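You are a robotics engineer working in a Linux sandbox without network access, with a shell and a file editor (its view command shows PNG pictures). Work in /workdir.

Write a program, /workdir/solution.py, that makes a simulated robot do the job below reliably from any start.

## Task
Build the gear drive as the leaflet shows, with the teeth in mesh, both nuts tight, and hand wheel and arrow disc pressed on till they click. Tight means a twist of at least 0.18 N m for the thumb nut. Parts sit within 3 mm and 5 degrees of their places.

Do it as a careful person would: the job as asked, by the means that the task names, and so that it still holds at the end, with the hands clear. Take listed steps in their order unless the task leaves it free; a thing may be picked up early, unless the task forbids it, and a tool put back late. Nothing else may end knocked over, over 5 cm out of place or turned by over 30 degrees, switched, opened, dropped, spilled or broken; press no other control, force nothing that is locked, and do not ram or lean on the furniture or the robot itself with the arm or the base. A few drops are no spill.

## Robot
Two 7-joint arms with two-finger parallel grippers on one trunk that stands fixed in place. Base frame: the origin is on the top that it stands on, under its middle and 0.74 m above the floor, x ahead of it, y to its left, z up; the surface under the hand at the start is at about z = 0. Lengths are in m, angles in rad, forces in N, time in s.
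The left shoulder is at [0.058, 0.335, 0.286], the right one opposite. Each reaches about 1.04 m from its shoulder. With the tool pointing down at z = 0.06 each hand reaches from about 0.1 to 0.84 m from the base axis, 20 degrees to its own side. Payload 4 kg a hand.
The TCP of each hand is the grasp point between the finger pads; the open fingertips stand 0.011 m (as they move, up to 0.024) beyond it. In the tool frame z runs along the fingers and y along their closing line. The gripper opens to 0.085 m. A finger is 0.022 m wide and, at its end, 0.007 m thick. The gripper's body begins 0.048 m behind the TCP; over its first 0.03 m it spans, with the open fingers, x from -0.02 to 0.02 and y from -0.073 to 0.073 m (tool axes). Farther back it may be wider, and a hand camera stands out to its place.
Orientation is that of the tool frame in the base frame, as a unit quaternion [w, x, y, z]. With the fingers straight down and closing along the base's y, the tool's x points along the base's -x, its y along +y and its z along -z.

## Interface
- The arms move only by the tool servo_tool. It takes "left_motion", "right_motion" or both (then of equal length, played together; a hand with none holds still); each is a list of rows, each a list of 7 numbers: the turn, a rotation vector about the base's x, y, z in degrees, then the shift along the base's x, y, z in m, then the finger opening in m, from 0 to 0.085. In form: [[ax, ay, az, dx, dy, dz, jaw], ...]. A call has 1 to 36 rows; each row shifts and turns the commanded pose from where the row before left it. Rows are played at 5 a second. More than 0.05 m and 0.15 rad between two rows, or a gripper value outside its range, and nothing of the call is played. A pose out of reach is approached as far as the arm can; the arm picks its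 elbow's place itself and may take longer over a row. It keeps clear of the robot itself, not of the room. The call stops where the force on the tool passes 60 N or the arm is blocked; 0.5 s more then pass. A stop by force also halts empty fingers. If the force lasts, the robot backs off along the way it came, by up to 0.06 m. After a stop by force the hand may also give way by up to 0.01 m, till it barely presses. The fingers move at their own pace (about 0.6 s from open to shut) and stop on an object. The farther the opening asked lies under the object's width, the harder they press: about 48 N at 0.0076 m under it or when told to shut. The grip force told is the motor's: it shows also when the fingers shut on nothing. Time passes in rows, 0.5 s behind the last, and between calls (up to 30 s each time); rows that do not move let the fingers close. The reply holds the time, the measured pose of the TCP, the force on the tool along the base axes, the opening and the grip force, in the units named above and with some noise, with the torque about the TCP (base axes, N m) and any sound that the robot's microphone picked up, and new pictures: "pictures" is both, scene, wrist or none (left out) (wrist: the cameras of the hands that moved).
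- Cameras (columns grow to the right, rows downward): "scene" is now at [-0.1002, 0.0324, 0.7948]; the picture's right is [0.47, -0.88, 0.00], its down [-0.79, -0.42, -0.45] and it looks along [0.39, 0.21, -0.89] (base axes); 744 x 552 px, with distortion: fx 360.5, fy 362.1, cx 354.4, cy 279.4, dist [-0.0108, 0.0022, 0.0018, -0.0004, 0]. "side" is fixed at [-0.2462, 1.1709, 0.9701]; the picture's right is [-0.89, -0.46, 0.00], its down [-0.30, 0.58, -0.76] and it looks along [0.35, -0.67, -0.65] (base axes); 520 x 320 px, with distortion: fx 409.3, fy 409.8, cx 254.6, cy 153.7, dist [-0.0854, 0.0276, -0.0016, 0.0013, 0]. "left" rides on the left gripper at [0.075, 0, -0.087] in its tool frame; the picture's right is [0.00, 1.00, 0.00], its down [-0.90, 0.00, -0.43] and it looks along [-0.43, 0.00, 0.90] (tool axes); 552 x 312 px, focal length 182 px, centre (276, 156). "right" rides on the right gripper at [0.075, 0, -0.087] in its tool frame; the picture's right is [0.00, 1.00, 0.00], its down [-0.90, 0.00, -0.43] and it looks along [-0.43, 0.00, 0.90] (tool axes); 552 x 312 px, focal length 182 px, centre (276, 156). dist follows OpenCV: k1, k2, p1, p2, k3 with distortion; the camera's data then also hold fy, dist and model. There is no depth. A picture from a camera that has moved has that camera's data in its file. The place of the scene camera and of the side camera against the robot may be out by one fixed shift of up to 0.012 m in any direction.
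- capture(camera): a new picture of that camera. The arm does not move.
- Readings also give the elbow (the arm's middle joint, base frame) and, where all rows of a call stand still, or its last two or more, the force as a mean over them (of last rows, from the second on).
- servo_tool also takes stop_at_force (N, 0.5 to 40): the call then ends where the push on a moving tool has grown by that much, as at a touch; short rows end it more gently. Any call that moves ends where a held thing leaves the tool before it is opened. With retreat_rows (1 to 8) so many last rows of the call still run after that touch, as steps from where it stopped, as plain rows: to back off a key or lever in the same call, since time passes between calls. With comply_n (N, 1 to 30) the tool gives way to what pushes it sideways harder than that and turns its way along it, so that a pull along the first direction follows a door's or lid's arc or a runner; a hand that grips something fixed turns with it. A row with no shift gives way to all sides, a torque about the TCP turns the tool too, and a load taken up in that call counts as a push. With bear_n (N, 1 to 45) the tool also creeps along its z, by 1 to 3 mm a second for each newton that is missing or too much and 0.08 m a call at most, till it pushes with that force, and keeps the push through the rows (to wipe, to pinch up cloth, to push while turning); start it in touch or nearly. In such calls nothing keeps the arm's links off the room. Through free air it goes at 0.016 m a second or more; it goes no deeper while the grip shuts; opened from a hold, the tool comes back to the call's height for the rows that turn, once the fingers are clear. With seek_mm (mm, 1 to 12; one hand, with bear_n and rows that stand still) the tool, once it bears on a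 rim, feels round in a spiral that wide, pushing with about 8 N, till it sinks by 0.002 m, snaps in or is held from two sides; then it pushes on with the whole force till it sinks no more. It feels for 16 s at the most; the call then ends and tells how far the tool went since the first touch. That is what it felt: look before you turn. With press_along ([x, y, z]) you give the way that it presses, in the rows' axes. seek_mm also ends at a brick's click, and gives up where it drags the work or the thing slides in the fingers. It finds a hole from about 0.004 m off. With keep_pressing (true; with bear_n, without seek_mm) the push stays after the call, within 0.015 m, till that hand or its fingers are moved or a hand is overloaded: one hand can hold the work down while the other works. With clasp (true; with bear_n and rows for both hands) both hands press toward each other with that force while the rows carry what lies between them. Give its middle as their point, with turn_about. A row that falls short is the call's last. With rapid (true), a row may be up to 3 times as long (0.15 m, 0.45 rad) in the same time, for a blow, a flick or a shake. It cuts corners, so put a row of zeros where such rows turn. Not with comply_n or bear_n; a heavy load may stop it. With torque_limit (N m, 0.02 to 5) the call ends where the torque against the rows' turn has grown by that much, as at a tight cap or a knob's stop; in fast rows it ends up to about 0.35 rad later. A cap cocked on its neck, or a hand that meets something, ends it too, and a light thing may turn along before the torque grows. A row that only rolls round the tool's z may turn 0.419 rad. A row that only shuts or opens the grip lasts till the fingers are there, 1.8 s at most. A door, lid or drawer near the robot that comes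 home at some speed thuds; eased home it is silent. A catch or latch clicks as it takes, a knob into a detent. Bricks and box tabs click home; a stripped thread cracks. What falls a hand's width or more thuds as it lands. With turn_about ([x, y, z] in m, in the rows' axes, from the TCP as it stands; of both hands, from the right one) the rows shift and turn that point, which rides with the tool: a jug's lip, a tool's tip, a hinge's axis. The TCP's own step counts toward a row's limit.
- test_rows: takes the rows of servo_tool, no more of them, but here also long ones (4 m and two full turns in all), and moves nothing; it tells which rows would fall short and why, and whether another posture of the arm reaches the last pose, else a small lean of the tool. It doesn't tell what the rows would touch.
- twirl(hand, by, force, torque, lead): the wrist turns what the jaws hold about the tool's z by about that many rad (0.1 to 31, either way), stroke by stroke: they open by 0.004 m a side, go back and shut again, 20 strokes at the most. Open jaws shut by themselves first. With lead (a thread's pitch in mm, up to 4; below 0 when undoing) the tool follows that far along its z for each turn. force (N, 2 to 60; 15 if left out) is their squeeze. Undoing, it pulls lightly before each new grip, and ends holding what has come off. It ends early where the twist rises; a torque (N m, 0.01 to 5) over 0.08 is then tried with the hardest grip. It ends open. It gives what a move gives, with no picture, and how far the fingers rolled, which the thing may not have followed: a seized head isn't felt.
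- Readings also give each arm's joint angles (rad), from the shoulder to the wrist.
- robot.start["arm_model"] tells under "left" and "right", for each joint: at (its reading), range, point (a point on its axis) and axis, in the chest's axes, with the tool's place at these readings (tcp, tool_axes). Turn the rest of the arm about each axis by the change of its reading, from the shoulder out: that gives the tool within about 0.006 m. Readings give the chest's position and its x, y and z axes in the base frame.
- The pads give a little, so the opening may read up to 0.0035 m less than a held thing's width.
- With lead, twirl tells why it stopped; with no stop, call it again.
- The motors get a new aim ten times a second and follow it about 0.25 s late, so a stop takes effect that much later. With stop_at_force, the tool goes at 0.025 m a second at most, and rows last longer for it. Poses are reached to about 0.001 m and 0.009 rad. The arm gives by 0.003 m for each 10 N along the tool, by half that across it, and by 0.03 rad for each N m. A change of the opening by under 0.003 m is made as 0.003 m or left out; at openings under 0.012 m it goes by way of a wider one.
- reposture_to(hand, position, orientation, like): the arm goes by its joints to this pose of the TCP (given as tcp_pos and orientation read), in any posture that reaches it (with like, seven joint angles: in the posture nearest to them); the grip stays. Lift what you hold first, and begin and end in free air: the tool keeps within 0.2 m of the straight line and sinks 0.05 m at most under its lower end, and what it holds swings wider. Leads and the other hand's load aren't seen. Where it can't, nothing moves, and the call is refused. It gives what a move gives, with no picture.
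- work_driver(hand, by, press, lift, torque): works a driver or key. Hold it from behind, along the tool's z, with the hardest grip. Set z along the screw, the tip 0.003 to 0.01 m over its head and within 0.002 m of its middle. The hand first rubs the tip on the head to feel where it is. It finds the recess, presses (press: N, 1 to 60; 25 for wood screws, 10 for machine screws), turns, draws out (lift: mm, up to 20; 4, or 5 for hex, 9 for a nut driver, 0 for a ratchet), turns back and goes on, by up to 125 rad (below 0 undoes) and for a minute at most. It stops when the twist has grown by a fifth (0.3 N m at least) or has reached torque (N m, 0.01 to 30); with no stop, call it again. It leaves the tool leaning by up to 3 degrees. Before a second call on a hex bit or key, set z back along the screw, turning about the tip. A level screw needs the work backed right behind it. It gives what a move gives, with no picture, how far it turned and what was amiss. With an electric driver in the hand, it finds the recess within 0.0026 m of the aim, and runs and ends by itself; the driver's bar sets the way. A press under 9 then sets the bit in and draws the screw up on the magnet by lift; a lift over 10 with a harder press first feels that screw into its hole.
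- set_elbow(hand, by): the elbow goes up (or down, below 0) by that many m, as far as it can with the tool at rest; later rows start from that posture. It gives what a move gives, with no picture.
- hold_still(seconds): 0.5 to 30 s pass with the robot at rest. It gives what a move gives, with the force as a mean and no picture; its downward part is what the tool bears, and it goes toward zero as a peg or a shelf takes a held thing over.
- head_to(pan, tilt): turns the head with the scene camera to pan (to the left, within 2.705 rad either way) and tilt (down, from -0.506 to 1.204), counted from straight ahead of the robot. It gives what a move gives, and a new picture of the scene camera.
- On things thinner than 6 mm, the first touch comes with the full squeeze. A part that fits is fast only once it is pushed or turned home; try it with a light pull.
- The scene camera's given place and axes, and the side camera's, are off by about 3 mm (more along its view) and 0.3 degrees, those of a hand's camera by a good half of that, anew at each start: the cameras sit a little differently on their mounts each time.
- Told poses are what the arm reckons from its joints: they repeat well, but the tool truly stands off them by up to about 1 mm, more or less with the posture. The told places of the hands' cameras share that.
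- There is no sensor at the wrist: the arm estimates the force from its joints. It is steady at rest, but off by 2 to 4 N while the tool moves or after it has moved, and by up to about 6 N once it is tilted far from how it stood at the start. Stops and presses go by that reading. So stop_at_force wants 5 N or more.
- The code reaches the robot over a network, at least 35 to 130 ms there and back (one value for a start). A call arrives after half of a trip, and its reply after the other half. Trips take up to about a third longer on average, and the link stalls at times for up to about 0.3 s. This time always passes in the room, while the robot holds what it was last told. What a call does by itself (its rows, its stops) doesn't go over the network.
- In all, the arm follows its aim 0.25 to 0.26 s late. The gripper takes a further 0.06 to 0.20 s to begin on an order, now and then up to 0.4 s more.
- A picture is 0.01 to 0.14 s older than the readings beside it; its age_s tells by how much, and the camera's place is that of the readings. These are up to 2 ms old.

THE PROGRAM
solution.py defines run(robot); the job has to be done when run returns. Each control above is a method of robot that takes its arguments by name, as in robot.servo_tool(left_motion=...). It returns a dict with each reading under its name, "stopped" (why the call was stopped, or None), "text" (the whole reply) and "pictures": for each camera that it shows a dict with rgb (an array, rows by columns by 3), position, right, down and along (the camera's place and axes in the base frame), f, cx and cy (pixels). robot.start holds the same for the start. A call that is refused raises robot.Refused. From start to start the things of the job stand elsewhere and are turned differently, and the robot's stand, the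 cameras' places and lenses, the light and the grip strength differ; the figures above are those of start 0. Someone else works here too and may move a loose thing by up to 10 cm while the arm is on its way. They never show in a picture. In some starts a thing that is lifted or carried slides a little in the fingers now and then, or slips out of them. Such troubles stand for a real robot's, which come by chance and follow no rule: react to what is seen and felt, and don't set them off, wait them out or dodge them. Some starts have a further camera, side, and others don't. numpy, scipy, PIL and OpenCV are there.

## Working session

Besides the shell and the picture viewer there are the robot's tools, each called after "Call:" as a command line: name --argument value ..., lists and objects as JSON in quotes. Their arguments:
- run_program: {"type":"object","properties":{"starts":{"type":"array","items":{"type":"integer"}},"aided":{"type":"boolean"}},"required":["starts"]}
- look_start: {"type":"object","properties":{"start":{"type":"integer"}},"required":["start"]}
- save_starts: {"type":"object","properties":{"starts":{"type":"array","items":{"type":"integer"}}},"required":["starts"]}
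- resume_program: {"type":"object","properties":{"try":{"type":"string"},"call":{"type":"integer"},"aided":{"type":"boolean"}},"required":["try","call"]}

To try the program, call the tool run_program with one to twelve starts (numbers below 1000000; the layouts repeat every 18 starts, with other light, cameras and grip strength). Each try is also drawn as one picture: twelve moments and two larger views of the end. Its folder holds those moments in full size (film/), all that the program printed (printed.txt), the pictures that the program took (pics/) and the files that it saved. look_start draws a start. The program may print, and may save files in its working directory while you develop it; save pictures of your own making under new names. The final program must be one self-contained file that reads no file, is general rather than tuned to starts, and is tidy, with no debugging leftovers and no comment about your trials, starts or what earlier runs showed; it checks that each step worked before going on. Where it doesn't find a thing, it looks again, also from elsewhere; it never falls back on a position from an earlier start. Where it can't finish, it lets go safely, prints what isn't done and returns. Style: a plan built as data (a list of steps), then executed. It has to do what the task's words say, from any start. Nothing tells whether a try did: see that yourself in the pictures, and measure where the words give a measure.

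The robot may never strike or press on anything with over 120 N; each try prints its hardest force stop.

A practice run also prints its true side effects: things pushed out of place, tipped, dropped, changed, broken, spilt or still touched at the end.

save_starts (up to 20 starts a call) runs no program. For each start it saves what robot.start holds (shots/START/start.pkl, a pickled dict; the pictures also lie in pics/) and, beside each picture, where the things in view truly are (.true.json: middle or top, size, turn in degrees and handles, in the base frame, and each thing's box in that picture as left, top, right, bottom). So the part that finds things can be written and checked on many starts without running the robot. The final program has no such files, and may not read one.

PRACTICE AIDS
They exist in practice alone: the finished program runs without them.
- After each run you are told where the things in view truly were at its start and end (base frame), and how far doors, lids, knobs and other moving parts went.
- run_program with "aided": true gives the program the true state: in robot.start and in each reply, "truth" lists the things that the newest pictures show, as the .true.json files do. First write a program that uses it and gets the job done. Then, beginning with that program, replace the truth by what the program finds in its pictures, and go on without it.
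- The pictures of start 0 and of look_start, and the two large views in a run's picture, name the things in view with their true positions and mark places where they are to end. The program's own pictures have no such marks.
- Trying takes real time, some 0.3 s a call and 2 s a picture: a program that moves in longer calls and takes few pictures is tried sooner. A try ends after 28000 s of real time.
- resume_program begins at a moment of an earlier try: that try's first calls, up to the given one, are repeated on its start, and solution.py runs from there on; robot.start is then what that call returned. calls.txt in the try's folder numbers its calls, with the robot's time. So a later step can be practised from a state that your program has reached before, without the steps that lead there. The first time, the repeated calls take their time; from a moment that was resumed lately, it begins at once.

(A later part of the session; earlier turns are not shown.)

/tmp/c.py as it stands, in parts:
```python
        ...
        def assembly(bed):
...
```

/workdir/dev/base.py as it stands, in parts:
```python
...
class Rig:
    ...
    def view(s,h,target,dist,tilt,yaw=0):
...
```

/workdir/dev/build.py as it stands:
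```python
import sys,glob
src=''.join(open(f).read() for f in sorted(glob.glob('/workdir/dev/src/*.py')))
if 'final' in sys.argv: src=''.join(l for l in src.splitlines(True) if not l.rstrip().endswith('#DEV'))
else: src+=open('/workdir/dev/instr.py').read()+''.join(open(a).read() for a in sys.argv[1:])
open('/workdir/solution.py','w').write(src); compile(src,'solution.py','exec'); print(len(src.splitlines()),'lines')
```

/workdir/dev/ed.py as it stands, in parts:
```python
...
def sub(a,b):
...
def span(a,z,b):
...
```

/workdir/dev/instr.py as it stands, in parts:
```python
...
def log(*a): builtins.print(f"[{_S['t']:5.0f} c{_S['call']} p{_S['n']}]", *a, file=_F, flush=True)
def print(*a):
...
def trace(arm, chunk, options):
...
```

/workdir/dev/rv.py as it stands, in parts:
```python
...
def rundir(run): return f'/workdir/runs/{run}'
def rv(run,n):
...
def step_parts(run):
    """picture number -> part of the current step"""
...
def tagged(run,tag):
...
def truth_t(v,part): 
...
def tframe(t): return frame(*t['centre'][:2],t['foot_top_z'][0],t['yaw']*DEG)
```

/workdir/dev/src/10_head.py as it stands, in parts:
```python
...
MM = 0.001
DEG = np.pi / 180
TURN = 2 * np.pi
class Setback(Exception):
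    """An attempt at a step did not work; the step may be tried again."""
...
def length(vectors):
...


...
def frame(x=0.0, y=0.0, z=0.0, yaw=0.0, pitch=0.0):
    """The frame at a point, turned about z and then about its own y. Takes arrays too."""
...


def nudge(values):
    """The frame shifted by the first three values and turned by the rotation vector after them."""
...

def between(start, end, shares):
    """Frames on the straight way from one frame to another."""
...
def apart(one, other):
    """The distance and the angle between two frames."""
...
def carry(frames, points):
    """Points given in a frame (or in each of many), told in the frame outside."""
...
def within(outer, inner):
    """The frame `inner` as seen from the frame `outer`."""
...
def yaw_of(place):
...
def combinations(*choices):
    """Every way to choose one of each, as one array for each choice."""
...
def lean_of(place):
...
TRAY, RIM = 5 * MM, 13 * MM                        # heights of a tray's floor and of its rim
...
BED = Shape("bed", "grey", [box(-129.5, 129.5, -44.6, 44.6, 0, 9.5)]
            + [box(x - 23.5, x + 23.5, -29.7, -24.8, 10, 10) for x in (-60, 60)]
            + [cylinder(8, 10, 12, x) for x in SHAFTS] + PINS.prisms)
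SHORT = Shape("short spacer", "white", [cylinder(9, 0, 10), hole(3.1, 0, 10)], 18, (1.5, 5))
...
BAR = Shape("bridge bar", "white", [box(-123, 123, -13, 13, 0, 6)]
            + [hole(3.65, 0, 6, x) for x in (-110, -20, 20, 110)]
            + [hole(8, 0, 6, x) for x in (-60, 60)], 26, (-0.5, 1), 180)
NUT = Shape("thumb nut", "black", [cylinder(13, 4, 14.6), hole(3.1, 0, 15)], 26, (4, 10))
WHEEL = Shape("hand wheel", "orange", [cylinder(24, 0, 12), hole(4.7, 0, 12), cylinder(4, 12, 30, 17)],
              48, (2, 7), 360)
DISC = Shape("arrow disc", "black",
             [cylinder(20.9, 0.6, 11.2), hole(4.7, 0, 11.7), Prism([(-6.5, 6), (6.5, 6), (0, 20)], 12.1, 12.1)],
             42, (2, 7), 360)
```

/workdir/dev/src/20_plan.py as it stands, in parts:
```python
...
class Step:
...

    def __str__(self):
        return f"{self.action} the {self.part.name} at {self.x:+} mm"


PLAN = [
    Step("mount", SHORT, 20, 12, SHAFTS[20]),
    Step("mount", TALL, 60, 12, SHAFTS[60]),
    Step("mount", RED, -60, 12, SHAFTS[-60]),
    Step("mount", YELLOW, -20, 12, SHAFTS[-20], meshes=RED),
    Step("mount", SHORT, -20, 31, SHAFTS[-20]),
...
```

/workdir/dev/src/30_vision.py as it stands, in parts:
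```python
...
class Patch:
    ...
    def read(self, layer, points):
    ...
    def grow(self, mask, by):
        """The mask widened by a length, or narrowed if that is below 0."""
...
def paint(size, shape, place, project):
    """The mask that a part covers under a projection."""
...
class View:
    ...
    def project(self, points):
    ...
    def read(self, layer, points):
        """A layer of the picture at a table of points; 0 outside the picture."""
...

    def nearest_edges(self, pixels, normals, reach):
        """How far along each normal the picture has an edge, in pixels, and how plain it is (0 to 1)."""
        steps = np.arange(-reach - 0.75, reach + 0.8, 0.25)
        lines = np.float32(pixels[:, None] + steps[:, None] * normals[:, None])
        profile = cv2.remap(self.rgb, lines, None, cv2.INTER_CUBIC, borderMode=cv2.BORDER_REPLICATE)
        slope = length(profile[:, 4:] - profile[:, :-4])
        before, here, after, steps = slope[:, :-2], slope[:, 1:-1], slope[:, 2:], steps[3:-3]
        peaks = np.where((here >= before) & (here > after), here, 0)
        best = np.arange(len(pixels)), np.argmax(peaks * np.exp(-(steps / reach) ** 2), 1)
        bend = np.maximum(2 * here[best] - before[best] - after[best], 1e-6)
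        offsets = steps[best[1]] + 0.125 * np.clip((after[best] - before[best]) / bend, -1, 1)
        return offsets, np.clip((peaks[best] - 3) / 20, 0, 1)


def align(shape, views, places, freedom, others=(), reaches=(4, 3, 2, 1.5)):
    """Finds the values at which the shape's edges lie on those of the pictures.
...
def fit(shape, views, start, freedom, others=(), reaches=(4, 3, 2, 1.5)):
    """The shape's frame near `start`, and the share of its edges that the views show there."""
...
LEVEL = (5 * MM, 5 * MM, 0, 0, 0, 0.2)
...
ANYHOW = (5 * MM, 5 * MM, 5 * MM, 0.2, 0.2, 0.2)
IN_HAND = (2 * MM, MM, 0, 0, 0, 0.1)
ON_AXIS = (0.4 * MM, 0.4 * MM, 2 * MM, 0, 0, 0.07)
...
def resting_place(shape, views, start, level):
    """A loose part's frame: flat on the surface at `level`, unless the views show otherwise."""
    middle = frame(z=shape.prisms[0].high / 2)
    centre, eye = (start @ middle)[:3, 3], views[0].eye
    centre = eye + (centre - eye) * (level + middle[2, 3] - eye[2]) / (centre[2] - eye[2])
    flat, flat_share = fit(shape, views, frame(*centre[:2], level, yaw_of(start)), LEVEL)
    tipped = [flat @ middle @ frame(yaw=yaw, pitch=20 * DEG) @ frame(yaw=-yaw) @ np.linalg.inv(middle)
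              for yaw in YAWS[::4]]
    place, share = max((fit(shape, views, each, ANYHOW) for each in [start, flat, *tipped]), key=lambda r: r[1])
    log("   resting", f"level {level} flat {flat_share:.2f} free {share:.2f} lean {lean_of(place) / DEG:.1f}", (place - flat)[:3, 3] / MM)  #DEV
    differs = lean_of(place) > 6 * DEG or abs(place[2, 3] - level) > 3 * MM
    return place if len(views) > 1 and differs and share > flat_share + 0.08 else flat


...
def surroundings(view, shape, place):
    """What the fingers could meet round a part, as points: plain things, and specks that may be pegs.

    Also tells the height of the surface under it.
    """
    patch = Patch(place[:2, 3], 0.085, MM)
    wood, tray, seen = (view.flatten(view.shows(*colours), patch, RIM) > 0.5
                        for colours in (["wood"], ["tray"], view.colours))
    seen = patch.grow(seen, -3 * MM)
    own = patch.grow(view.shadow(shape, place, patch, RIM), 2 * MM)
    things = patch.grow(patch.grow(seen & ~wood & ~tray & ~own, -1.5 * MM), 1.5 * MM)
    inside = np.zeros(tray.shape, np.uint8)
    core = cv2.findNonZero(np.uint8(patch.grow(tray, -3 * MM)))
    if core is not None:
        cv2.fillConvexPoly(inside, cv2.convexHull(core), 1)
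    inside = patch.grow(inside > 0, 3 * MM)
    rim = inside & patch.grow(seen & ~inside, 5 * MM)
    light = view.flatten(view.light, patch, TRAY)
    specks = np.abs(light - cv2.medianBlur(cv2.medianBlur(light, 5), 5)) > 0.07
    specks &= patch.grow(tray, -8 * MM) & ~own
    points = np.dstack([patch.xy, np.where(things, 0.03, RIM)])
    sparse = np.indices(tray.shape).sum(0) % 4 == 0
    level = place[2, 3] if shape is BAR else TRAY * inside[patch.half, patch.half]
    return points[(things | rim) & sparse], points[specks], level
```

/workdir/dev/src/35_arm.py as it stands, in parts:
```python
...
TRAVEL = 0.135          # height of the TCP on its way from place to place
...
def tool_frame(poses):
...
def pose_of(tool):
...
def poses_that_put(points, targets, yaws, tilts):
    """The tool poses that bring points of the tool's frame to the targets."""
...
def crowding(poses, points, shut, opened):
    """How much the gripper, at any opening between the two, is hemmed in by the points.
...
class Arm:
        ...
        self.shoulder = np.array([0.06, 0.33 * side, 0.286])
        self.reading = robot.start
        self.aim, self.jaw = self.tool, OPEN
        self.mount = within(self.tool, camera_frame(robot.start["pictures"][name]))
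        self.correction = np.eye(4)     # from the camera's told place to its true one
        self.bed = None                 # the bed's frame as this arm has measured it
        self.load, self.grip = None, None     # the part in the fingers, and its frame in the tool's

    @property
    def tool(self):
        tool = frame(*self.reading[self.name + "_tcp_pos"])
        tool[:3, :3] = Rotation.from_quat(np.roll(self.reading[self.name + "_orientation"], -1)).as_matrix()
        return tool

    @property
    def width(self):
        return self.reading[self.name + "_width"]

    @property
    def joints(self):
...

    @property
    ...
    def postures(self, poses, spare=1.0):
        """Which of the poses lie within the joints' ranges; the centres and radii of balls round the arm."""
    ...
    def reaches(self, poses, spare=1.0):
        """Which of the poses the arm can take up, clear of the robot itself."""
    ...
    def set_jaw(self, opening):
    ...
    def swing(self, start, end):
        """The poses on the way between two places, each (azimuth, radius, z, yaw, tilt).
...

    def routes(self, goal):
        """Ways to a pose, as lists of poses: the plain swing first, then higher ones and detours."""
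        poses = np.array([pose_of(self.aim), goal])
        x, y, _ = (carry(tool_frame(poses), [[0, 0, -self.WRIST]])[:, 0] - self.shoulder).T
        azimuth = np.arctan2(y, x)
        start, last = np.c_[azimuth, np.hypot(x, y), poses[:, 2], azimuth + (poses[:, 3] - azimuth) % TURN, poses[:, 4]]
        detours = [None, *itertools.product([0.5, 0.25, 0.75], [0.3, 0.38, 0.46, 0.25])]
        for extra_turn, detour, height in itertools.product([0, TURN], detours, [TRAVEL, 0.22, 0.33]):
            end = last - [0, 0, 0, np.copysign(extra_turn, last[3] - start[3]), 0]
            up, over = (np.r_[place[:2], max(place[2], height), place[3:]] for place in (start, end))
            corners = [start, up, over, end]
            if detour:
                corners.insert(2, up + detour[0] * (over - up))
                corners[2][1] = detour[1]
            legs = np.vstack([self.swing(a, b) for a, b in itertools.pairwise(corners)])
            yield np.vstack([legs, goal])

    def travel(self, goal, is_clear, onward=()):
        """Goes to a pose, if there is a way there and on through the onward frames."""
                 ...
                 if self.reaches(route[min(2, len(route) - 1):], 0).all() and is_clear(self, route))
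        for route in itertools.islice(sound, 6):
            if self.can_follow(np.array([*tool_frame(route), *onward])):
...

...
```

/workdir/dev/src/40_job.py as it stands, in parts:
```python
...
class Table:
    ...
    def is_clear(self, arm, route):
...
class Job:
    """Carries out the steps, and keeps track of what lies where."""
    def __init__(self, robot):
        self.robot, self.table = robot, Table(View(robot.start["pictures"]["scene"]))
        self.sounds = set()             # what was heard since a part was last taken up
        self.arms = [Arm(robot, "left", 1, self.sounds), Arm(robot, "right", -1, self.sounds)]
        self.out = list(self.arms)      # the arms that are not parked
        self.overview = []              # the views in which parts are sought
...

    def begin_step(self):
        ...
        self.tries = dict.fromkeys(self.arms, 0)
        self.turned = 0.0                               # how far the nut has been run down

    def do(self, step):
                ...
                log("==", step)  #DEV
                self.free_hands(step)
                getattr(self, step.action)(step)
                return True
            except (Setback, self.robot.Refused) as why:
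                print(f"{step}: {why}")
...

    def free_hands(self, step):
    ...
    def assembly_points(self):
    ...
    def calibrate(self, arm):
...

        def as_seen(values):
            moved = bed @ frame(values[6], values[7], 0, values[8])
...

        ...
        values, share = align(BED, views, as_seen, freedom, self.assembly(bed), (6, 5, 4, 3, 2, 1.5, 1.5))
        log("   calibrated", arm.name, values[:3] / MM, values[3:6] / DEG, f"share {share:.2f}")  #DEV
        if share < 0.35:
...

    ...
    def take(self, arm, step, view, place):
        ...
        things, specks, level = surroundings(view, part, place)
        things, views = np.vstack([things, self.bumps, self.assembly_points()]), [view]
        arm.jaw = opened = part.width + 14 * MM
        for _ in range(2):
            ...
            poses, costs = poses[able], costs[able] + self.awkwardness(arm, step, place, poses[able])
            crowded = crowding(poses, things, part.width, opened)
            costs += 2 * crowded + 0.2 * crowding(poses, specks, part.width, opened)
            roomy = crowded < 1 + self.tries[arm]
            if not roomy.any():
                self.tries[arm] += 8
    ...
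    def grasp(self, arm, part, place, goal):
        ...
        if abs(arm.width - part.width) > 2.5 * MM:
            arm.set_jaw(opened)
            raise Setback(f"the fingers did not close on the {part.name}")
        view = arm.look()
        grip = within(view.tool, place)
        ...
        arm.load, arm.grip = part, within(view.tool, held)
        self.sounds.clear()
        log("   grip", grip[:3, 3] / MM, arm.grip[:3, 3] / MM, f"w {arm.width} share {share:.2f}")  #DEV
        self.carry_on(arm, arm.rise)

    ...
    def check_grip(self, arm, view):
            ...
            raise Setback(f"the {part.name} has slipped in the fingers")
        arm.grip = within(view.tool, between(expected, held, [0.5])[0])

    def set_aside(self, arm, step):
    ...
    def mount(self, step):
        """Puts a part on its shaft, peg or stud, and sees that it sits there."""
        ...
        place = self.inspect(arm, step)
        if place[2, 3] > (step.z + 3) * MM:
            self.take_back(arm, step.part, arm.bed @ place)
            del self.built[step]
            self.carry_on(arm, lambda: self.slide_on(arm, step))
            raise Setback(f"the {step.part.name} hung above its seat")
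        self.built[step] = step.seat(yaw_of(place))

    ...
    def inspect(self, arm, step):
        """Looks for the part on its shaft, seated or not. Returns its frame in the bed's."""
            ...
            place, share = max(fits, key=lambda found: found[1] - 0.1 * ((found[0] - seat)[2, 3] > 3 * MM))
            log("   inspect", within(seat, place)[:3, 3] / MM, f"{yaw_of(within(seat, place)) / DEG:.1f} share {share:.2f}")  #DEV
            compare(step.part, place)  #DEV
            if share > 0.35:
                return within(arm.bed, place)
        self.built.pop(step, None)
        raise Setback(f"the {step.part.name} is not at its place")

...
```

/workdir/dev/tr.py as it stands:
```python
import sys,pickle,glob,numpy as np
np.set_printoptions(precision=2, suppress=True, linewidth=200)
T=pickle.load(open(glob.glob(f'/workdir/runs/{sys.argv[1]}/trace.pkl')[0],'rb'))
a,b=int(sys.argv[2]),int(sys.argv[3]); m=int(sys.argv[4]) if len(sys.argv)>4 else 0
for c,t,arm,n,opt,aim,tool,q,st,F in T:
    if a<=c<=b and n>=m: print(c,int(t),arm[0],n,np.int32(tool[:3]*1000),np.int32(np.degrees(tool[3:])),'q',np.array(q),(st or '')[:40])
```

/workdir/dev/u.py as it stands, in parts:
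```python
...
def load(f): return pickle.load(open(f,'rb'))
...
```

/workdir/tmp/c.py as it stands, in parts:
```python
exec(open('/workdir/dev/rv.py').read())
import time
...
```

```bash
cd /workdir && python - <<'E'
import re,glob,numpy as np
for f in sorted(glob.glob('runs/01[23]*/log.txt'))+sorted(glob.glob('runs/01[12]*/printed.txt')):
    out=[]; step=''
    for l in open(f):
        if '==' in l: step=l.split('== ')[1].strip()[10:22]
        m=re.search(r'grip check \[([^]]*)\] ([0-9.]*) w ([0-9.]*) share ([0-9.]*) slid \[([^]]*)\] ([0-9.]*)',l)
        if m:
            s=np.array(m[5].split(),float)
            if abs(s[2])>2 or float(m[2])>2.5 or float(m[4])<0.3: out.append(f"{step}: rot {m[2]} w {m[3]} sh {m[4]} z {s[2]} {m[6]}")
        if 'thud' in l: out.append('THUD '+step)
        if not l.startswith('[') and ': ' in l and 'log.txt' in f and '33' not in f and '35' not in f: out.append(l.strip()[6:])
    if out: print(f.split('/')[1],' | '.join(out))
E
grep -h heard runs/013*/log.txt | sed 's/.*heard//' | sort | uniq -c
```

```text
012_start0 the short spacer at +20 mm: the short spacer is not where it was | cp_pos: [0.193, 0.6958, 0.2957] | rientation: [0.003, 0.818, 0.575, 0.001] | orce: [-1.0, 0.9, -0.9] | rist_torque: [0.2, -0.09, 0.07] | idth: 0.0853 | cp_pos: [0.1934, 0.6961, 0.2953] | rientation: [-0.003, 0.82, 0.572, -0.001] | orce: [0.1, -1.7, -1.4] | rist_torque: [0.53, 0.21, 0.13] | idth: 0.0853
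012_start1 short spacer: rot 0.0 w 0.018 sh 0.41 z 9.7 0.50 | n the thumb nut at -110 mm: the thumb nut does not sit right | hand wheel a: rot 5.6 w 0.0475 sh 0.57 z -0.9 0.65
012_start10 n the thumb nut at -110 mm: the fingers did not close on the nut | n the thumb nut at -110 mm: the bed has moved
012_start12 the tall spacer at +60 mm: the tall spacer is not where it was | n the thumb nut at -110 mm: the fingers did not close on the nut | n the thumb nut at -110 mm: the bed has moved | the hand wheel at -60 mm: the hand wheel is nowhere to be seen | the hand wheel at -60 mm: the hand wheel is nowhere to be seen | the hand wheel at -60 mm: the hand wheel is nowhere to be seen | the hand wheel at -60 mm: the hand wheel is nowhere to be seen | the hand wheel at -60 mm: the hand wheel is nowhere to be seen | the hand wheel at -60 mm: the hand wheel is nowhere to be seen | the hand wheel at -60 mm: the hand wheel is nowhere to be seen | the hand wheel at -60 mm: the hand wheel is nowhere to be seen | the hand wheel at -60 mm: the hand wheel is nowhere to be seen | the hand wheel at -60 mm: the hand wheel is nowhere to be seen | ne: mount the hand wheel at -60 mm; press the hand wheel at -60 mm; mount the arrow disc at +60 mm; press the arrow disc at +60 mm
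012_start13 yellow doubl: rot 0.1 w 0.0536 sh 0.30 z -7.7 0.77 | the yellow double gear at -20 mm: the yellow double gear does not go down | green double: rot 0.5 w 0.0536 sh 0.20 z -3.9 0.77 | n the thumb nut at -110 mm: the thumb nut does not sit right | arrow disc a: rot 7.6 w 0.0416 sh 0.51 z 0.9 0.56
012_start2 short spacer: rot 0.0 w 0.018 sh 0.49 z 2.2 0.51 | the short spacer at -20 mm: the fingers did not close on the short spacer | the short spacer at -20 mm: the fingers did not close on the short spacer | the short spacer at -20 mm: the fingers did not close on the short spacer | the short spacer at -20 mm: the short spacer has slipped in the fingers | n the thumb nut at -110 mm: the left arm cannot get there | n the thumb nut at -110 mm: the left arm cannot get there | n the thumb nut at -110 mm: the left arm cannot get there | n the thumb nut at -110 mm: the left arm cannot get there | n the thumb nut at -110 mm: the left arm cannot get there | n the thumb nut at -110 mm: the left arm cannot get there | n the thumb nut at -110 mm: the left arm cannot get there | n the thumb nut at -110 mm: the left arm cannot get there | n the thumb nut at -110 mm: the left arm cannot get there | n the thumb nut at -110 mm: the left arm cannot get there | ne: tighten the thumb nut at -110 mm; mount the thumb nut at +110 mm; tighten the thumb nut at +110 mm; mount the hand wheel at -60 mm; press the hand wheel at -60 mm; mount the arrow disc at +60 mm; press the arrow disc at +60 mm
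012_start4 the short spacer at +20 mm: the fingers did not close on the short spacer
012_start5 bridge bar a: rot 0.0 w 0.026 sh 0.51 z 2.5 0.71 | n the thumb nut at +110 mm: the thumb nut does not sit right | n the thumb nut at +110 mm: the bed has moved | n the thumb nut at +110 mm: the bed is nowhere to be seen | n the thumb nut at +110 mm: the left arm cannot get there | the arrow disc at +60 mm: the fingers did not close on the arrow disc | the arrow disc at +60 mm: the bed is nowhere to be seen | the arrow disc at +60 mm: the bed is nowhere to be seen | the arrow disc at +60 mm: the bed is nowhere to be seen | the arrow disc at +60 mm: the bed is nowhere to be seen | the arrow disc at +60 mm: the bed is nowhere to be seen | the arrow disc at +60 mm: the bed is nowhere to be seen | the arrow disc at +60 mm: the bed is nowhere to be seen | the arrow disc at +60 mm: the bed is nowhere to be seen | the arrow disc at +60 mm: the bed is nowhere to be seen | ne: mount the arrow disc at +60 mm; press the arrow disc at +60 mm
012_start7 blue gear at: rot 0.3 w 0.0536 sh 0.20 z -5.7 0.57 | arrow disc a: rot 7.7 w 0.0416 sh 0.55 z 1.0 0.61
012_start8 n the thumb nut at -110 mm: the left arm cannot get there | n the thumb nut at -110 mm: the left arm cannot get there | n the thumb nut at -110 mm: the left arm cannot get there | n the thumb nut at -110 mm: the left arm cannot get there | n the thumb nut at -110 mm: the left arm cannot get there | n the thumb nut at -110 mm: the left arm cannot get there | n the thumb nut at -110 mm: the left arm cannot get there | n the thumb nut at -110 mm: the left arm cannot get there | n the thumb nut at -110 mm: the left arm cannot get there | n the thumb nut at -110 mm: the left arm cannot get there | ne: tighten the thumb nut at -110 mm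; mount the thumb nut at +110 mm; tighten the thumb nut at +110 mm; mount the hand wheel at -60 mm; press the hand wheel at -60 mm; mount the arrow disc at +60 mm; press the arrow disc at +60 mm
012_start9 the short spacer at +20 mm: the short spacer is not where it was | short spacer: rot 0.0 w 0.0175 sh 0.48 z -2.3 0.52 | the short spacer at -20 mm: the short spacer has slipped in the fingers | bridge bar a: rot 0.0 w 0.0261 sh 0.45 z 3.6 0.71
013_start21 the tall spacer at +60 mm: the tall spacer is not where it was
013_start24 red pinion a: rot 0.1 w 0.0148 sh 0.42 z -2.1 0.46
013_start30 the arrow disc at +60 mm: the fingers did not close on the arrow disc | arrow disc a: rot 6.1 w 0.0416 sh 0.52 z -0.9 0.54
013_start31 the thumb nut at -110 mm: the bed has moved
013_start34 short spacer: rot 0.0 w 0.0181 sh 0.69 z 2.5 0.75 | the arrow disc at +60 mm: the arrow disc is not where it was
013_start35 bridge bar a: rot 0.3 w 0.0259 sh 0.41 z 2.6 0.85
012_start1 short spacer: rot 0.0 w 0.018 sh 0.41 z 9.7 0.50 | hand wheel a: rot 5.6 w 0.0475 sh 0.57 z -0.9 0.65
012_start13 yellow doubl: rot 0.1 w 0.0536 sh 0.30 z -7.7 0.77 | green double: rot 0.5 w 0.0536 sh 0.20 z -3.9 0.77 | arrow disc a: rot 7.6 w 0.0416 sh 0.51 z 0.9 0.56
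012_start2 short spacer: rot 0.0 w 0.018 sh 0.49 z 2.2 0.51
012_start5 bridge bar a: rot 0.0 w 0.026 sh 0.51 z 2.5 0.71
012_start7 blue gear at: rot 0.3 w 0.0536 sh 0.20 z -5.7 0.57 | arrow disc a: rot 7.7 w 0.0416 sh 0.55 z 1.0 0.61
012_start9 short spacer: rot 0.0 w 0.0175 sh 0.48 z -2.3 0.52 | bridge bar a: rot 0.0 w 0.0261 sh 0.45 z 3.6 0.71
     16  snap
```

```bash
cd /workdir && cat > /tmp/e.py <<'E'
exec(open('/workdir/dev/rv.py').read())
import os
def look(step,v):
    seat=v.d['bed']@step.seat()
    t=[u for u in v.d['truth'] if step.part.name in u['name'] and length(np.array(u['centre'][:2])-seat[:2,3])<0.006]
    if t: seat=v.d['bed']@step.seat(t[0]['yaw']*DEG-yaw_of(v.d['bed']))
    fits = [fit(step.part, [v], seat @ frame(z=up * MM), ON_AXIS, reaches=(3, 2, 1.5)) for up in np.arange(0, step.entry - step.z + 1, 3)]
    place, share = max(fits, key=lambda found: found[1] - 0.1 * ((found[0] - seat)[2, 3] > 3 * MM))
    m=paint(v.hidden.shape,step.part,place,v.project)&~v.hidden
    return bool(t),share,v.colours[step.part.colour][m].mean() if m.any() else -1
res={}
M=[s for s in PLAN if s.action=='mount']
for run in sys.argv[1:]:
    cur=None
    for l in open(rundir(run)+'/log.txt'):
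        if '== ' in l: cur=next(s for s in PLAN if str(s)==l.split('== ')[1].strip())
        m=re.match(r'\[ *\d+ c\d+ p(\d+)\] +inspect',l)
        if m:
            v=rv(run,int(m[1]))
            nxt=[s for s in PLAN[PLAN.index(cur)+1:] if s.action=='mount'][:1]
            for s in [cur]+nxt:
                there,share,col=look(s,v); res.setdefault((PLAN.index(s),there),[]).append((share,col))
pickle.dump(res,open('/tmp/e_'+sys.argv[1]+'.pkl','wb'))
E
(python /tmp/e.py 013_start31 013_start35 013_start20 013_start21 013_start24 &  python /tmp/e.py 013_start26 013_start27 013_start30 013_start34; wait); python - <<'E'
exec(open('/workdir/dev/rv.py').read())
a=pickle.load(open('/tmp/e_013_start31.pkl','rb')); b=pickle.load(open('/tmp/e_013_start26.pkl','rb'))
for k in sorted(set(a)|set(b)):
    A=np.array(a.get(k,[])+b.get(k,[]))
    print(str(PLAN[k[0]])[:32].ljust(32),k[1],'edge',np.int32(A[:,0]*100),'col',np.int32(A[:,1]*100))
E
```

```text
mount the short spacer at +20 mm True edge [68 79 57 61 59 51 66 47 72] col [71 75 52 65 66 58 55 66 67]
mount the tall spacer at +60 mm  False edge [20 37 32 30 27 38 24 39 33] col [ 6 24  0 11  1  1  2  0  5]
mount the tall spacer at +60 mm  True edge [69 78 33 46 81 58 74 83 66 69] col [ 93  87  94  95  92 100  90  93  90  91]
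mount the red pinion at -60 mm   False edge [ 4 15  6 13  8 19 12 10  7  9] col [0 0 0 0 0 0 0 0 0 0]
mount the red pinion at -60 mm   True edge [66 67 62 72 46 71 55 64 54] col [98 98 96 96 97 97 98 97 98]
mount the yellow double gear at  False edge [15  8  7 18  5  7 14  7 15] col [0 0 3 0 0 0 0 2 0]
mount the yellow double gear at  True edge [73 79 57 74 59 75 68 75 86] col [94 95 91 93 95 96 91 94 95]
mount the short spacer at -20 mm False edge [42 45 25 41 33 51 46 46 43] col [ 0  0 10  2  0  1  3  2  0]
mount the short spacer at -20 mm True edge [70 70 55 50 50 61 68 64 60] col [85 81 85 69 78 64 84 73 72]
mount the green double gear at + False edge [17 18 11 23 10 18 16 14 16] col [0 0 0 0 0 0 0 0 0]
mount the green double gear at + True edge [70 76 39 76 51 74 61 58 67] col [96 94 93 94 94 96 93 95 95]
mount the blue gear at +60 mm    False edge [16 17 12 17 14 17 12 13 17] col [0 1 0 0 1 1 0 1 1]
mount the blue gear at +60 mm    True edge [65 75 42 74 53 74 70 61 65] col [95 94 93 93 94 94 93 94 96]
mount the bridge bar at +0 mm    False edge [39 40 24 38 27 39 40 28 32] col [ 6  8 12  7  7  6  8  7  8]
mount the bridge bar at +0 mm    True edge [74 71 72 72 73 74 75 72 76] col [92 91 92 92 93 92 92 93 92]
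mount the thumb nut at -110 mm   False edge [28 22 21 28  3 23 21 15  9] col [0 3 1 1 0 0 0 0 3]
mount the thumb nut at -110 mm   True edge [88 80 77 76 70 64 77 84 78] col [89 89 88 87 49 87 88 91 87]
tighten the thumb nut at -110 mm True edge [71 78 72 75 74 76 74 77 58] col [96 93 91 95 89 94 91 94 87]
mount the thumb nut at +110 mm   False edge [ 0 13  0 13 18 35  0  0  0 12  0  0  0 24  0 13  0 20  0  0] col [-100    3 -100    3    1    1 -100 -100 -100    0 -100 -100 -100    0 -100    0 -100    1 -100 -100]
mount the thumb nut at +110 mm   True edge [80 49 91 57 71 81 76 61] col [89 89 92 37 33 89 32 89]
tighten the thumb nut at +110 mm True edge [75 70 84 63 76 69 78 72] col [90 85 95 81 88 90 87 82]
mount the hand wheel at -60 mm   False edge [28  0  0  0 12 12  0 20 18 12 21 28  0  0 22 22 21 17] col [   0 -100 -100 -100    0    0 -100    0    0    0    0    0 -100 -100    0    0    0    0]
mount the hand wheel at -60 mm   True edge [77 77 74 76 77 77 74 78] col [86 83 85 80 89 87 88 86]
press the hand wheel at -60 mm   True edge [75 75 78 72 76 78 75 80] col [85 82 85 82 88 87 88 85]
mount the arrow disc at +60 mm   False edge [14 12 16 16 17 15 24 12 23 24 11 15 14 16 16 17] col [5 5 3 1 8 8 0 4 5 3 8 7 3 0 8 7]
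mount the arrow disc at +60 mm   True edge [70 72 75 61 76 70 70 72] col [83 69 89 82 85 84 86 84]
press the arrow disc at +60 mm   True edge [70 68 71 59 73 76 67 64] col [82 76 62 81 84 83 81 85]
```

```bash
cd /workdir && cp -r dev/src /tmp/src_013 && cat dev/ed.py && python - <<'E'
import sys; sys.path.insert(0,'dev'); from ed import *
# routes
span('''    def routes(self, goal):''','''    def travel(self''','''    def routes(self, goal):
        """Ways to a pose, as lists of poses: the plain swing first, then ever wider detours."""
        poses = np.array([pose_of(self.aim), goal])
        x, y, _ = (carry(tool_frame(poses), [[0, 0, -self.WRIST]])[:, 0] - self.shoulder).T
        azimuth = np.arctan2(y, x)
        start, last = np.c_[azimuth, np.hypot(x, y), poses[:, 2], azimuth + (poses[:, 3] - azimuth) % TURN, poses[:, 4]]
        dice = np.random.default_rng(0)
        for width in np.sqrt(np.linspace(0, 1, 400)):
            end = last - [0, 0, 0, np.copysign(TURN, last[3] - start[3]) * (dice.random() < width - 0.6), 0]
            up, over = (np.r_[place[:2], max(place[2], TRAVEL), place[3:]] for place in (start, end))
            bends = up + np.sort(dice.random((2, 1)), 0) * (over - up)
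            bends[:, 1:4] += width * dice.uniform([-0.25, 0, -0.6], [0.2, 0.25, 0.6], (2, 3))
            bends[:, 4] *= 1 - width * dice.random(2)
            corners = [start, up, *bends, over, end] if width else [start, up, over, end]
            yield np.vstack([*(self.swing(a, b) for a, b in itertools.pairwise(corners)), goal])

''')
# surroundings
sub('''    inside = patch.grow(inside > 0, 3 * MM)
    rim = inside & patch.grow(seen & ~inside, 5 * MM)
''','''    inside = patch.grow(inside > 0, 3 * MM) & ~patch.grow(patch.grow(wood, -2 * MM), 2 * MM)
    rim = inside & patch.grow(seen & ~inside, 5 * MM) & patch.grow(tray, 4 * MM)
''')
sub('''    level = place[2, 3] if shape is BAR else TRAY * inside[patch.half, patch.half]
''','''    beside = patch.grow(own, 5 * MM) & ~own
    level = place[2, 3] if shape is BAR else TRAY * (tray[beside].sum() > wood[beside].sum())
''')
sub('IN_HAND = (2 * MM, MM, 0, 0, 0, 0.1)','IN_HAND = (0.5 * MM, 0.5 * MM, 0.3 * MM, 0, 0, 0.1)')
sub('''    flat, flat_share = fit(shape, views, frame(*centre[:2], level, yaw_of(start)), LEVEL)
''','''    flat, flat_share = fit(shape, views, frame(*centre[:2], level, yaw_of(start)), LEVEL)
''')
E
cat > /tmp/b.py <<'E'
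exec(open('/workdir/dev/rv.py').read())
import time
class R: pass
for st,a,p in ((8,1,[.294,.360,.135,142*DEG,14.5*DEG]),(9,0,None)):
    r=R(); r.start=pickle.load(open(f'/workdir/shots/{st}/start.pkl','rb'))
    job=Job(r); arm=job.arms[a]
    if p is None: p=[t for t in pickle.load(open('/workdir/runs/013_start27/trace.pkl','rb')) if t[0]==33][0][5]; print(p)
    arm.aim=tool_frame(p)
    azimuth = arm.side * np.array([70, 55, 85]) * DEG
    spots = np.c_[0.39 * np.cos(azimuth), 0.39 * np.sin(azimuth), [0.01] * 3] + arm.shoulder
    goal=poses_that_put([0, 0, 0], spots, azimuth + np.pi, 0)[0]
    t0=time.time()
    print([(i,len(route)) for i,route in enumerate(arm.routes(goal)) if arm.reaches(route[2:],0).all() and job.table.is_clear(arm,route)][:12],time.time()-t0)
    route=next(arm.routes(goal)); print(''.join('.' if a else 'X' for a in arm.postures(route,0)[0]),''.join('.' if a else 'X' for a in arm.reaches(route,0)))
E
python /tmp/b.py; python dev/tr.py 013_start27 28 38
```

```text
import glob
def sub(a,b):
    F=[f for f in glob.glob('/workdir/dev/src/*.py') if a in open(f).read()]
    assert len(F)==1,(a,F); s=open(F[0]).read(); assert s.count(a)==1,(a,s.count(a)); open(F[0],'w').write(s.replace(a,b))
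def span(a,z,b):
    F=[f for f in glob.glob('/workdir/dev/src/*.py') if a in open(f).read()]
    assert len(F)==1,(a,F); s=open(F[0]).read(); i=s.index(a); j=s.index(z,i+1) if z else len(s); open(F[0],'w').write(s[:i]+b+s[j:])
[(244, 39), (265, 41), (266, 39), (271, 36), (275, 38), (301, 41), (326, 44), (330, 38), (341, 38), (356, 39)] 0.3500938415527344
............................................. .............................................
[-0.    0.24  0.14  0.63  0.79]
[(55, 34), (120, 36), (149, 39), (168, 39), (215, 44)] 0.2904975414276123
.................................... ..XXXXX.............................
28 55 l 12 [-20 230  50] [36 45] q [ 2.25  0.81 -0.21  2.2   0.22  0.95 -0.16] 
30 58 l 12 [  0 244  26] [36 45] q [ 2.29  0.88 -0.16  2.27  0.24  0.81 -0.17] 
31 59 l 1 [  0 244  26] [36 45] q [ 2.29  0.88 -0.16  2.27  0.24  0.81 -0.17] 
33 61 l 6 [  0 244 135] [36 45] q [ 2.22  0.55 -0.24  2.26  0.16  1.15 -0.1 ] 
34 63 l 6 [  0 245 350] [35 45] q [ 2.13  0.1  -0.3   1.93  0.09  1.91  0.07] 
37 79 l 31 [173  62  88] [74 45] q [ 1.01  0.99 -0.74  1.71  0.65  1.57 -0.25] 
```

```bash
cd /workdir && python - <<'E'
import sys; sys.path.insert(0,'dev'); from ed import *
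sub('for width in np.sqrt(np.linspace(0, 1, 400)):','for width in np.linspace(0, 1, 1000) ** 0.25:')
sub('itertools.islice(sound, 6):','itertools.islice(sound, 0, 30, 5):')
sub('''    differs = lean_of(place) > 6 * DEG or abs(place[2, 3] - level) > 3 * MM
    return place if len(views) > 1 and differs and share > flat_share + 0.08 else flat
''','''    differs = (lean_of(place) > 6 * DEG or abs(place[2, 3] - level) > 3 * MM) and place[2, 3] > -1.5 * MM
    if len(views) > 1 and differs and share > flat_share + 0.08:
        return place
    return flat
''')
# calibration
span('''        def as_seen(values):''','''        log("   calibrated"''','''        def attempt(dx, dy):
            shift = within(bed, first.camera)[:2, :2] @ [dx, dy]
            guess = np.r_[dx, dy, 0, 0, 0, 0, shift, 0] * MM

            def as_seen(change):
                values = guess + change
                moved = bed @ frame(values[6], values[7], 0, values[8])
                return [view.camera @ within(view.camera @ nudge(values), moved) for view in views]

            freedom = [2 * MM] * 3 + [0.05 * DEG] * 3 + [5 * MM, 5 * MM, 0.1]
            change, share = align(BED, views, as_seen, freedom, self.assembly(bed), (5, 4, 3, 2, 1.5, 1.5))
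            return guess + change, share

        attempts = map(attempt, *combinations([-3, 0, 3], np.arange(-4.5, 5, 1.5)))
        values, share = max(attempts, key=lambda result: result[1])
''')
# bumps soft
sub('''        things, views = np.vstack([things, self.bumps, self.assembly_points()]), [view]
''','''        things, views = np.vstack([things, self.assembly_points()]), [view]
''')
sub('''            crowded = crowding(poses, things, part.width, opened)
            costs += 2 * crowded + 0.2 * crowding(poses, specks, part.width, opened)
            roomy = crowded < 1 + self.tries[arm]
''','''            crowded = [crowding(poses, points, part.width, opened) for points in (things, self.bumps, specks)]
            costs += np.dot([2, 0.3, 0.2], crowded)
            roomy = crowded[0] < 1 + self.tries[arm]
''')
sub('''        arm.grip = within(view.tool, between(expected, held, [0.5])[0])
''','''        trust = 1 if apart(held, expected)[1] > 2 * DEG else 0.5
        arm.grip = within(view.tool, between(expected, held, [trust])[0])
''')
sub('''            log("   inspect", within(seat, place)[:3, 3] / MM, f"{yaw_of(within(seat, place)) / DEG:.1f} share {share:.2f}")  #DEV
''','''            log("   inspect", within(seat, place)[:3, 3] / MM, f"{yaw_of(within(seat, place)) / DEG:.1f} share {share:.2f} {view.colour_share(step.part, place):.2f}")  #DEV
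''')
sub('''            if share > 0.35:
                return within(arm.bed, place)''','''            if share > 0.2 and share + view.colour_share(step.part, place) > 0.75:
                return within(arm.bed, place)''')
sub('''    def nearest_edges(self''','''    def colour_share(self, shape, place):
        """How much of a part's silhouette shows its colour."""
        body = paint(self.hidden.shape, shape, place, self.project) & ~self.hidden
        return self.colours[shape.colour][body].sum() / (body.sum() + 1)

    def nearest_edges(self''')
E
cat > /tmp/f.py <<'E'
exec(open('/workdir/dev/rv.py').read())
import os
ims=[]; bad=0; n_all=0
for run in sorted(os.path.basename(d) for d in glob.glob('/workdir/runs/013*')):
    sp=step_parts(run)
    for n in tagged(run,'again'):
        v=rv(run,n-1); part=sp[n]
        if part is BAR or 'look_at' not in v.d['who'][-1]: continue
        t=truth_t(rv(run,n),part); t=min([u for u in v.d['truth'] if part.name in u['name']],key=lambda u:length(np.array(u['centre'])-t['centre'])) if t else None
        if not t: continue
        things,specks,level=surroundings(v,part,tframe(t)); n_all+=1
        if abs(level-t['foot_top_z'][0])>0.002: print(run,n,part.name,level,t['foot_top_z'])
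        if (run[-2:] in('33','35') and part is SHORT and len(ims)<6) or (part in (NUT,DISC) and length(things[:,:2]-t['centre'][:2]).min(initial=1)<part.radius+.006 and len(ims)<20):
            c=v.project(np.array(t['centre'])); s=2.5
            im=cv2.warpAffine(np.uint8(v.raw[...,::-1]),np.array([[s,0,140-s*c[0]],[0,s,120-s*c[1]]]),(280,240),flags=cv2.INTER_CUBIC)
            for p in (v.project(things*[1,1,0]+[0,0,RIM])-c)*s+[140,120]: cv2.circle(im,tuple(np.int32(p)),0,(255,0,255),-1)
            ims.append(im)
print(n_all)
for n in (9,11,23,25):
    v=rv('013_start33',n); t=min([t for t in v.d['truth'] if 'short' in t['name']],key=lambda t:length(np.array(t['centre'][:2])-[.22,.235]))
    things,specks,level=surroundings(v,SHORT,tframe(t)); c=v.project(np.array(t['centre'])); s=2.5
    im=cv2.warpAffine(np.uint8(v.raw[...,::-1]),np.array([[s,0,140-s*c[0]],[0,s,120-s*c[1]]]),(280,240),flags=cv2.INTER_CUBIC)
    for p in (v.project(things*[1,1,0]+[0,0,RIM])-c)*s+[140,120]: cv2.circle(im,tuple(np.int32(p)),0,(255,0,255),-1)
    ims.insert(0,im)
ims=(ims+[0*ims[0]]*20)[:16]
cv2.imwrite('/tmp/a.png',np.vstack([np.hstack(ims[i:i+4]) for i in (0,4,8,12)]))
E
python /tmp/f.py
```

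```text
013_start21 65 thumb nut 0.0 [-0.003, 0.023]
116
```

View /tmp/a.png

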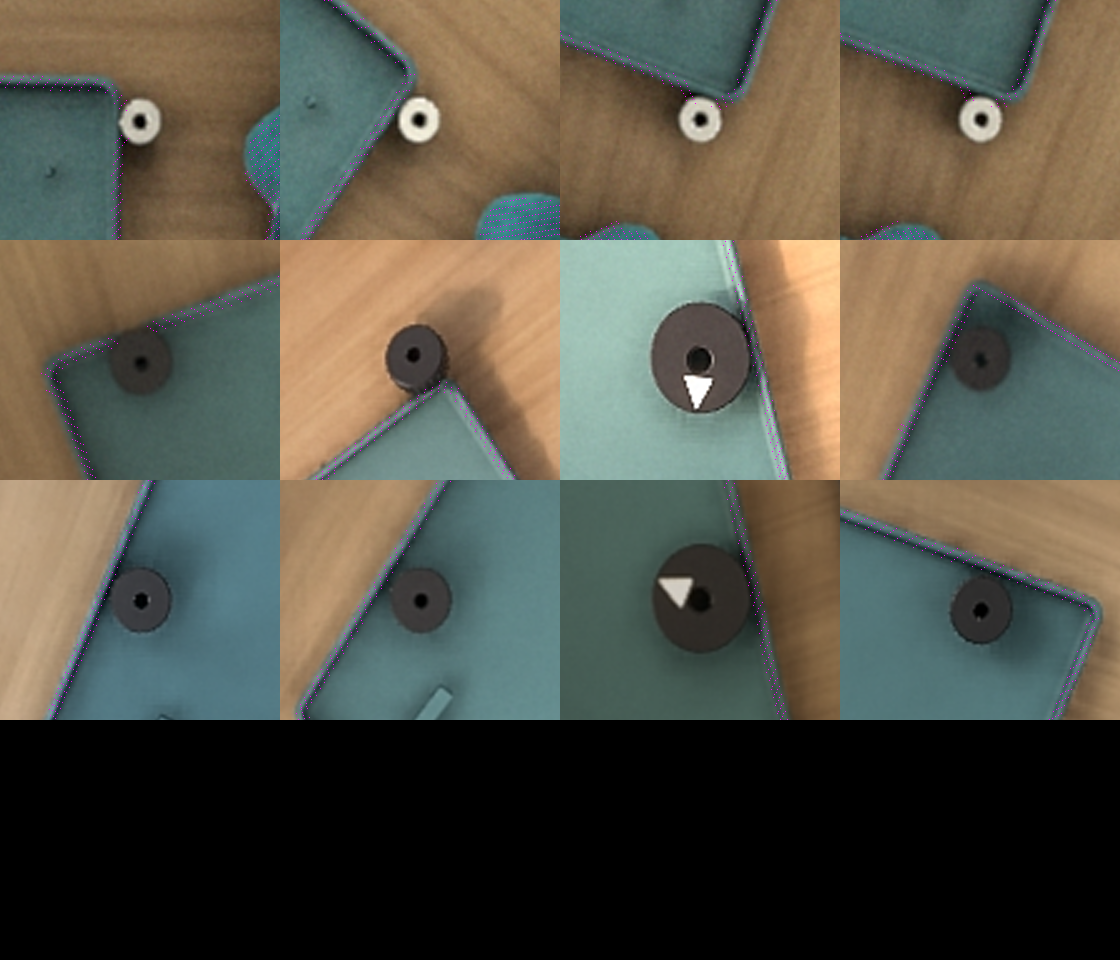

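```bash
cd /workdir && python - <<'E'
import sys; sys.path.insert(0,'dev'); from ed import *
sub('''    def __str__(self):
        return f"{self.action}''','''    @property
    def mounting(self):
        """The step that puts this step's part on."""
        return next(step for step in PLAN if (step.part, step.x) == (self.part, self.x))

    def __str__(self):
        return f"{self.action}''')
sub('''                self.free_hands(step)
                getattr(self, step.action)(step)''','''                self.free_hands(step)
                if step.mounting not in (step, *self.built):
                    self.mount(step.mounting)
                getattr(self, step.action)(step)''')
sub('''        self.built.pop(step, None)
''','''        self.built.pop(step.mounting, None)
''')
sub('''        self.turned = 0.0                               # how far the nut has been run down
''','')
sub('''        self.sounds = set()             # what was heard since a part was last taken up
''','''        self.sounds = set()             # what was heard since a part was last taken up
        self.turned = 0.0               # how far that part has been screwed down
''')
sub('''        self.sounds.clear()
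''','''        self.sounds.clear()
        self.turned = 0.0
''')
sub('''                arm.set_jaw(opened)
                raise Setback("the fingers did not close on the nut")''','''                arm.set_jaw(opened)
                self.inspect(arm, step)
                raise Setback("the fingers did not close on the nut")''')
sub('''        if place[2, 3] > (step.z + 3) * MM:
            self.take_back''','''        askew = step.part in (WHEEL, DISC) and abs(yaw_of(place)) > 3 * DEG
        if askew or place[2, 3] > (step.z + 3) * MM:
            self.take_back''')
sub('''hung above its seat")''','''did not sit right and was put on again")''')
sub('''    if len(views) > 1 and differs and share > flat_share + 0.08:
        return place
    return flat
''','''    return place if len(views) > 1 and differs and share > flat_share + 0.08 else flat
''')
E
python dev/build.py && python -c "import solution"
```

```text
1567 lines
```

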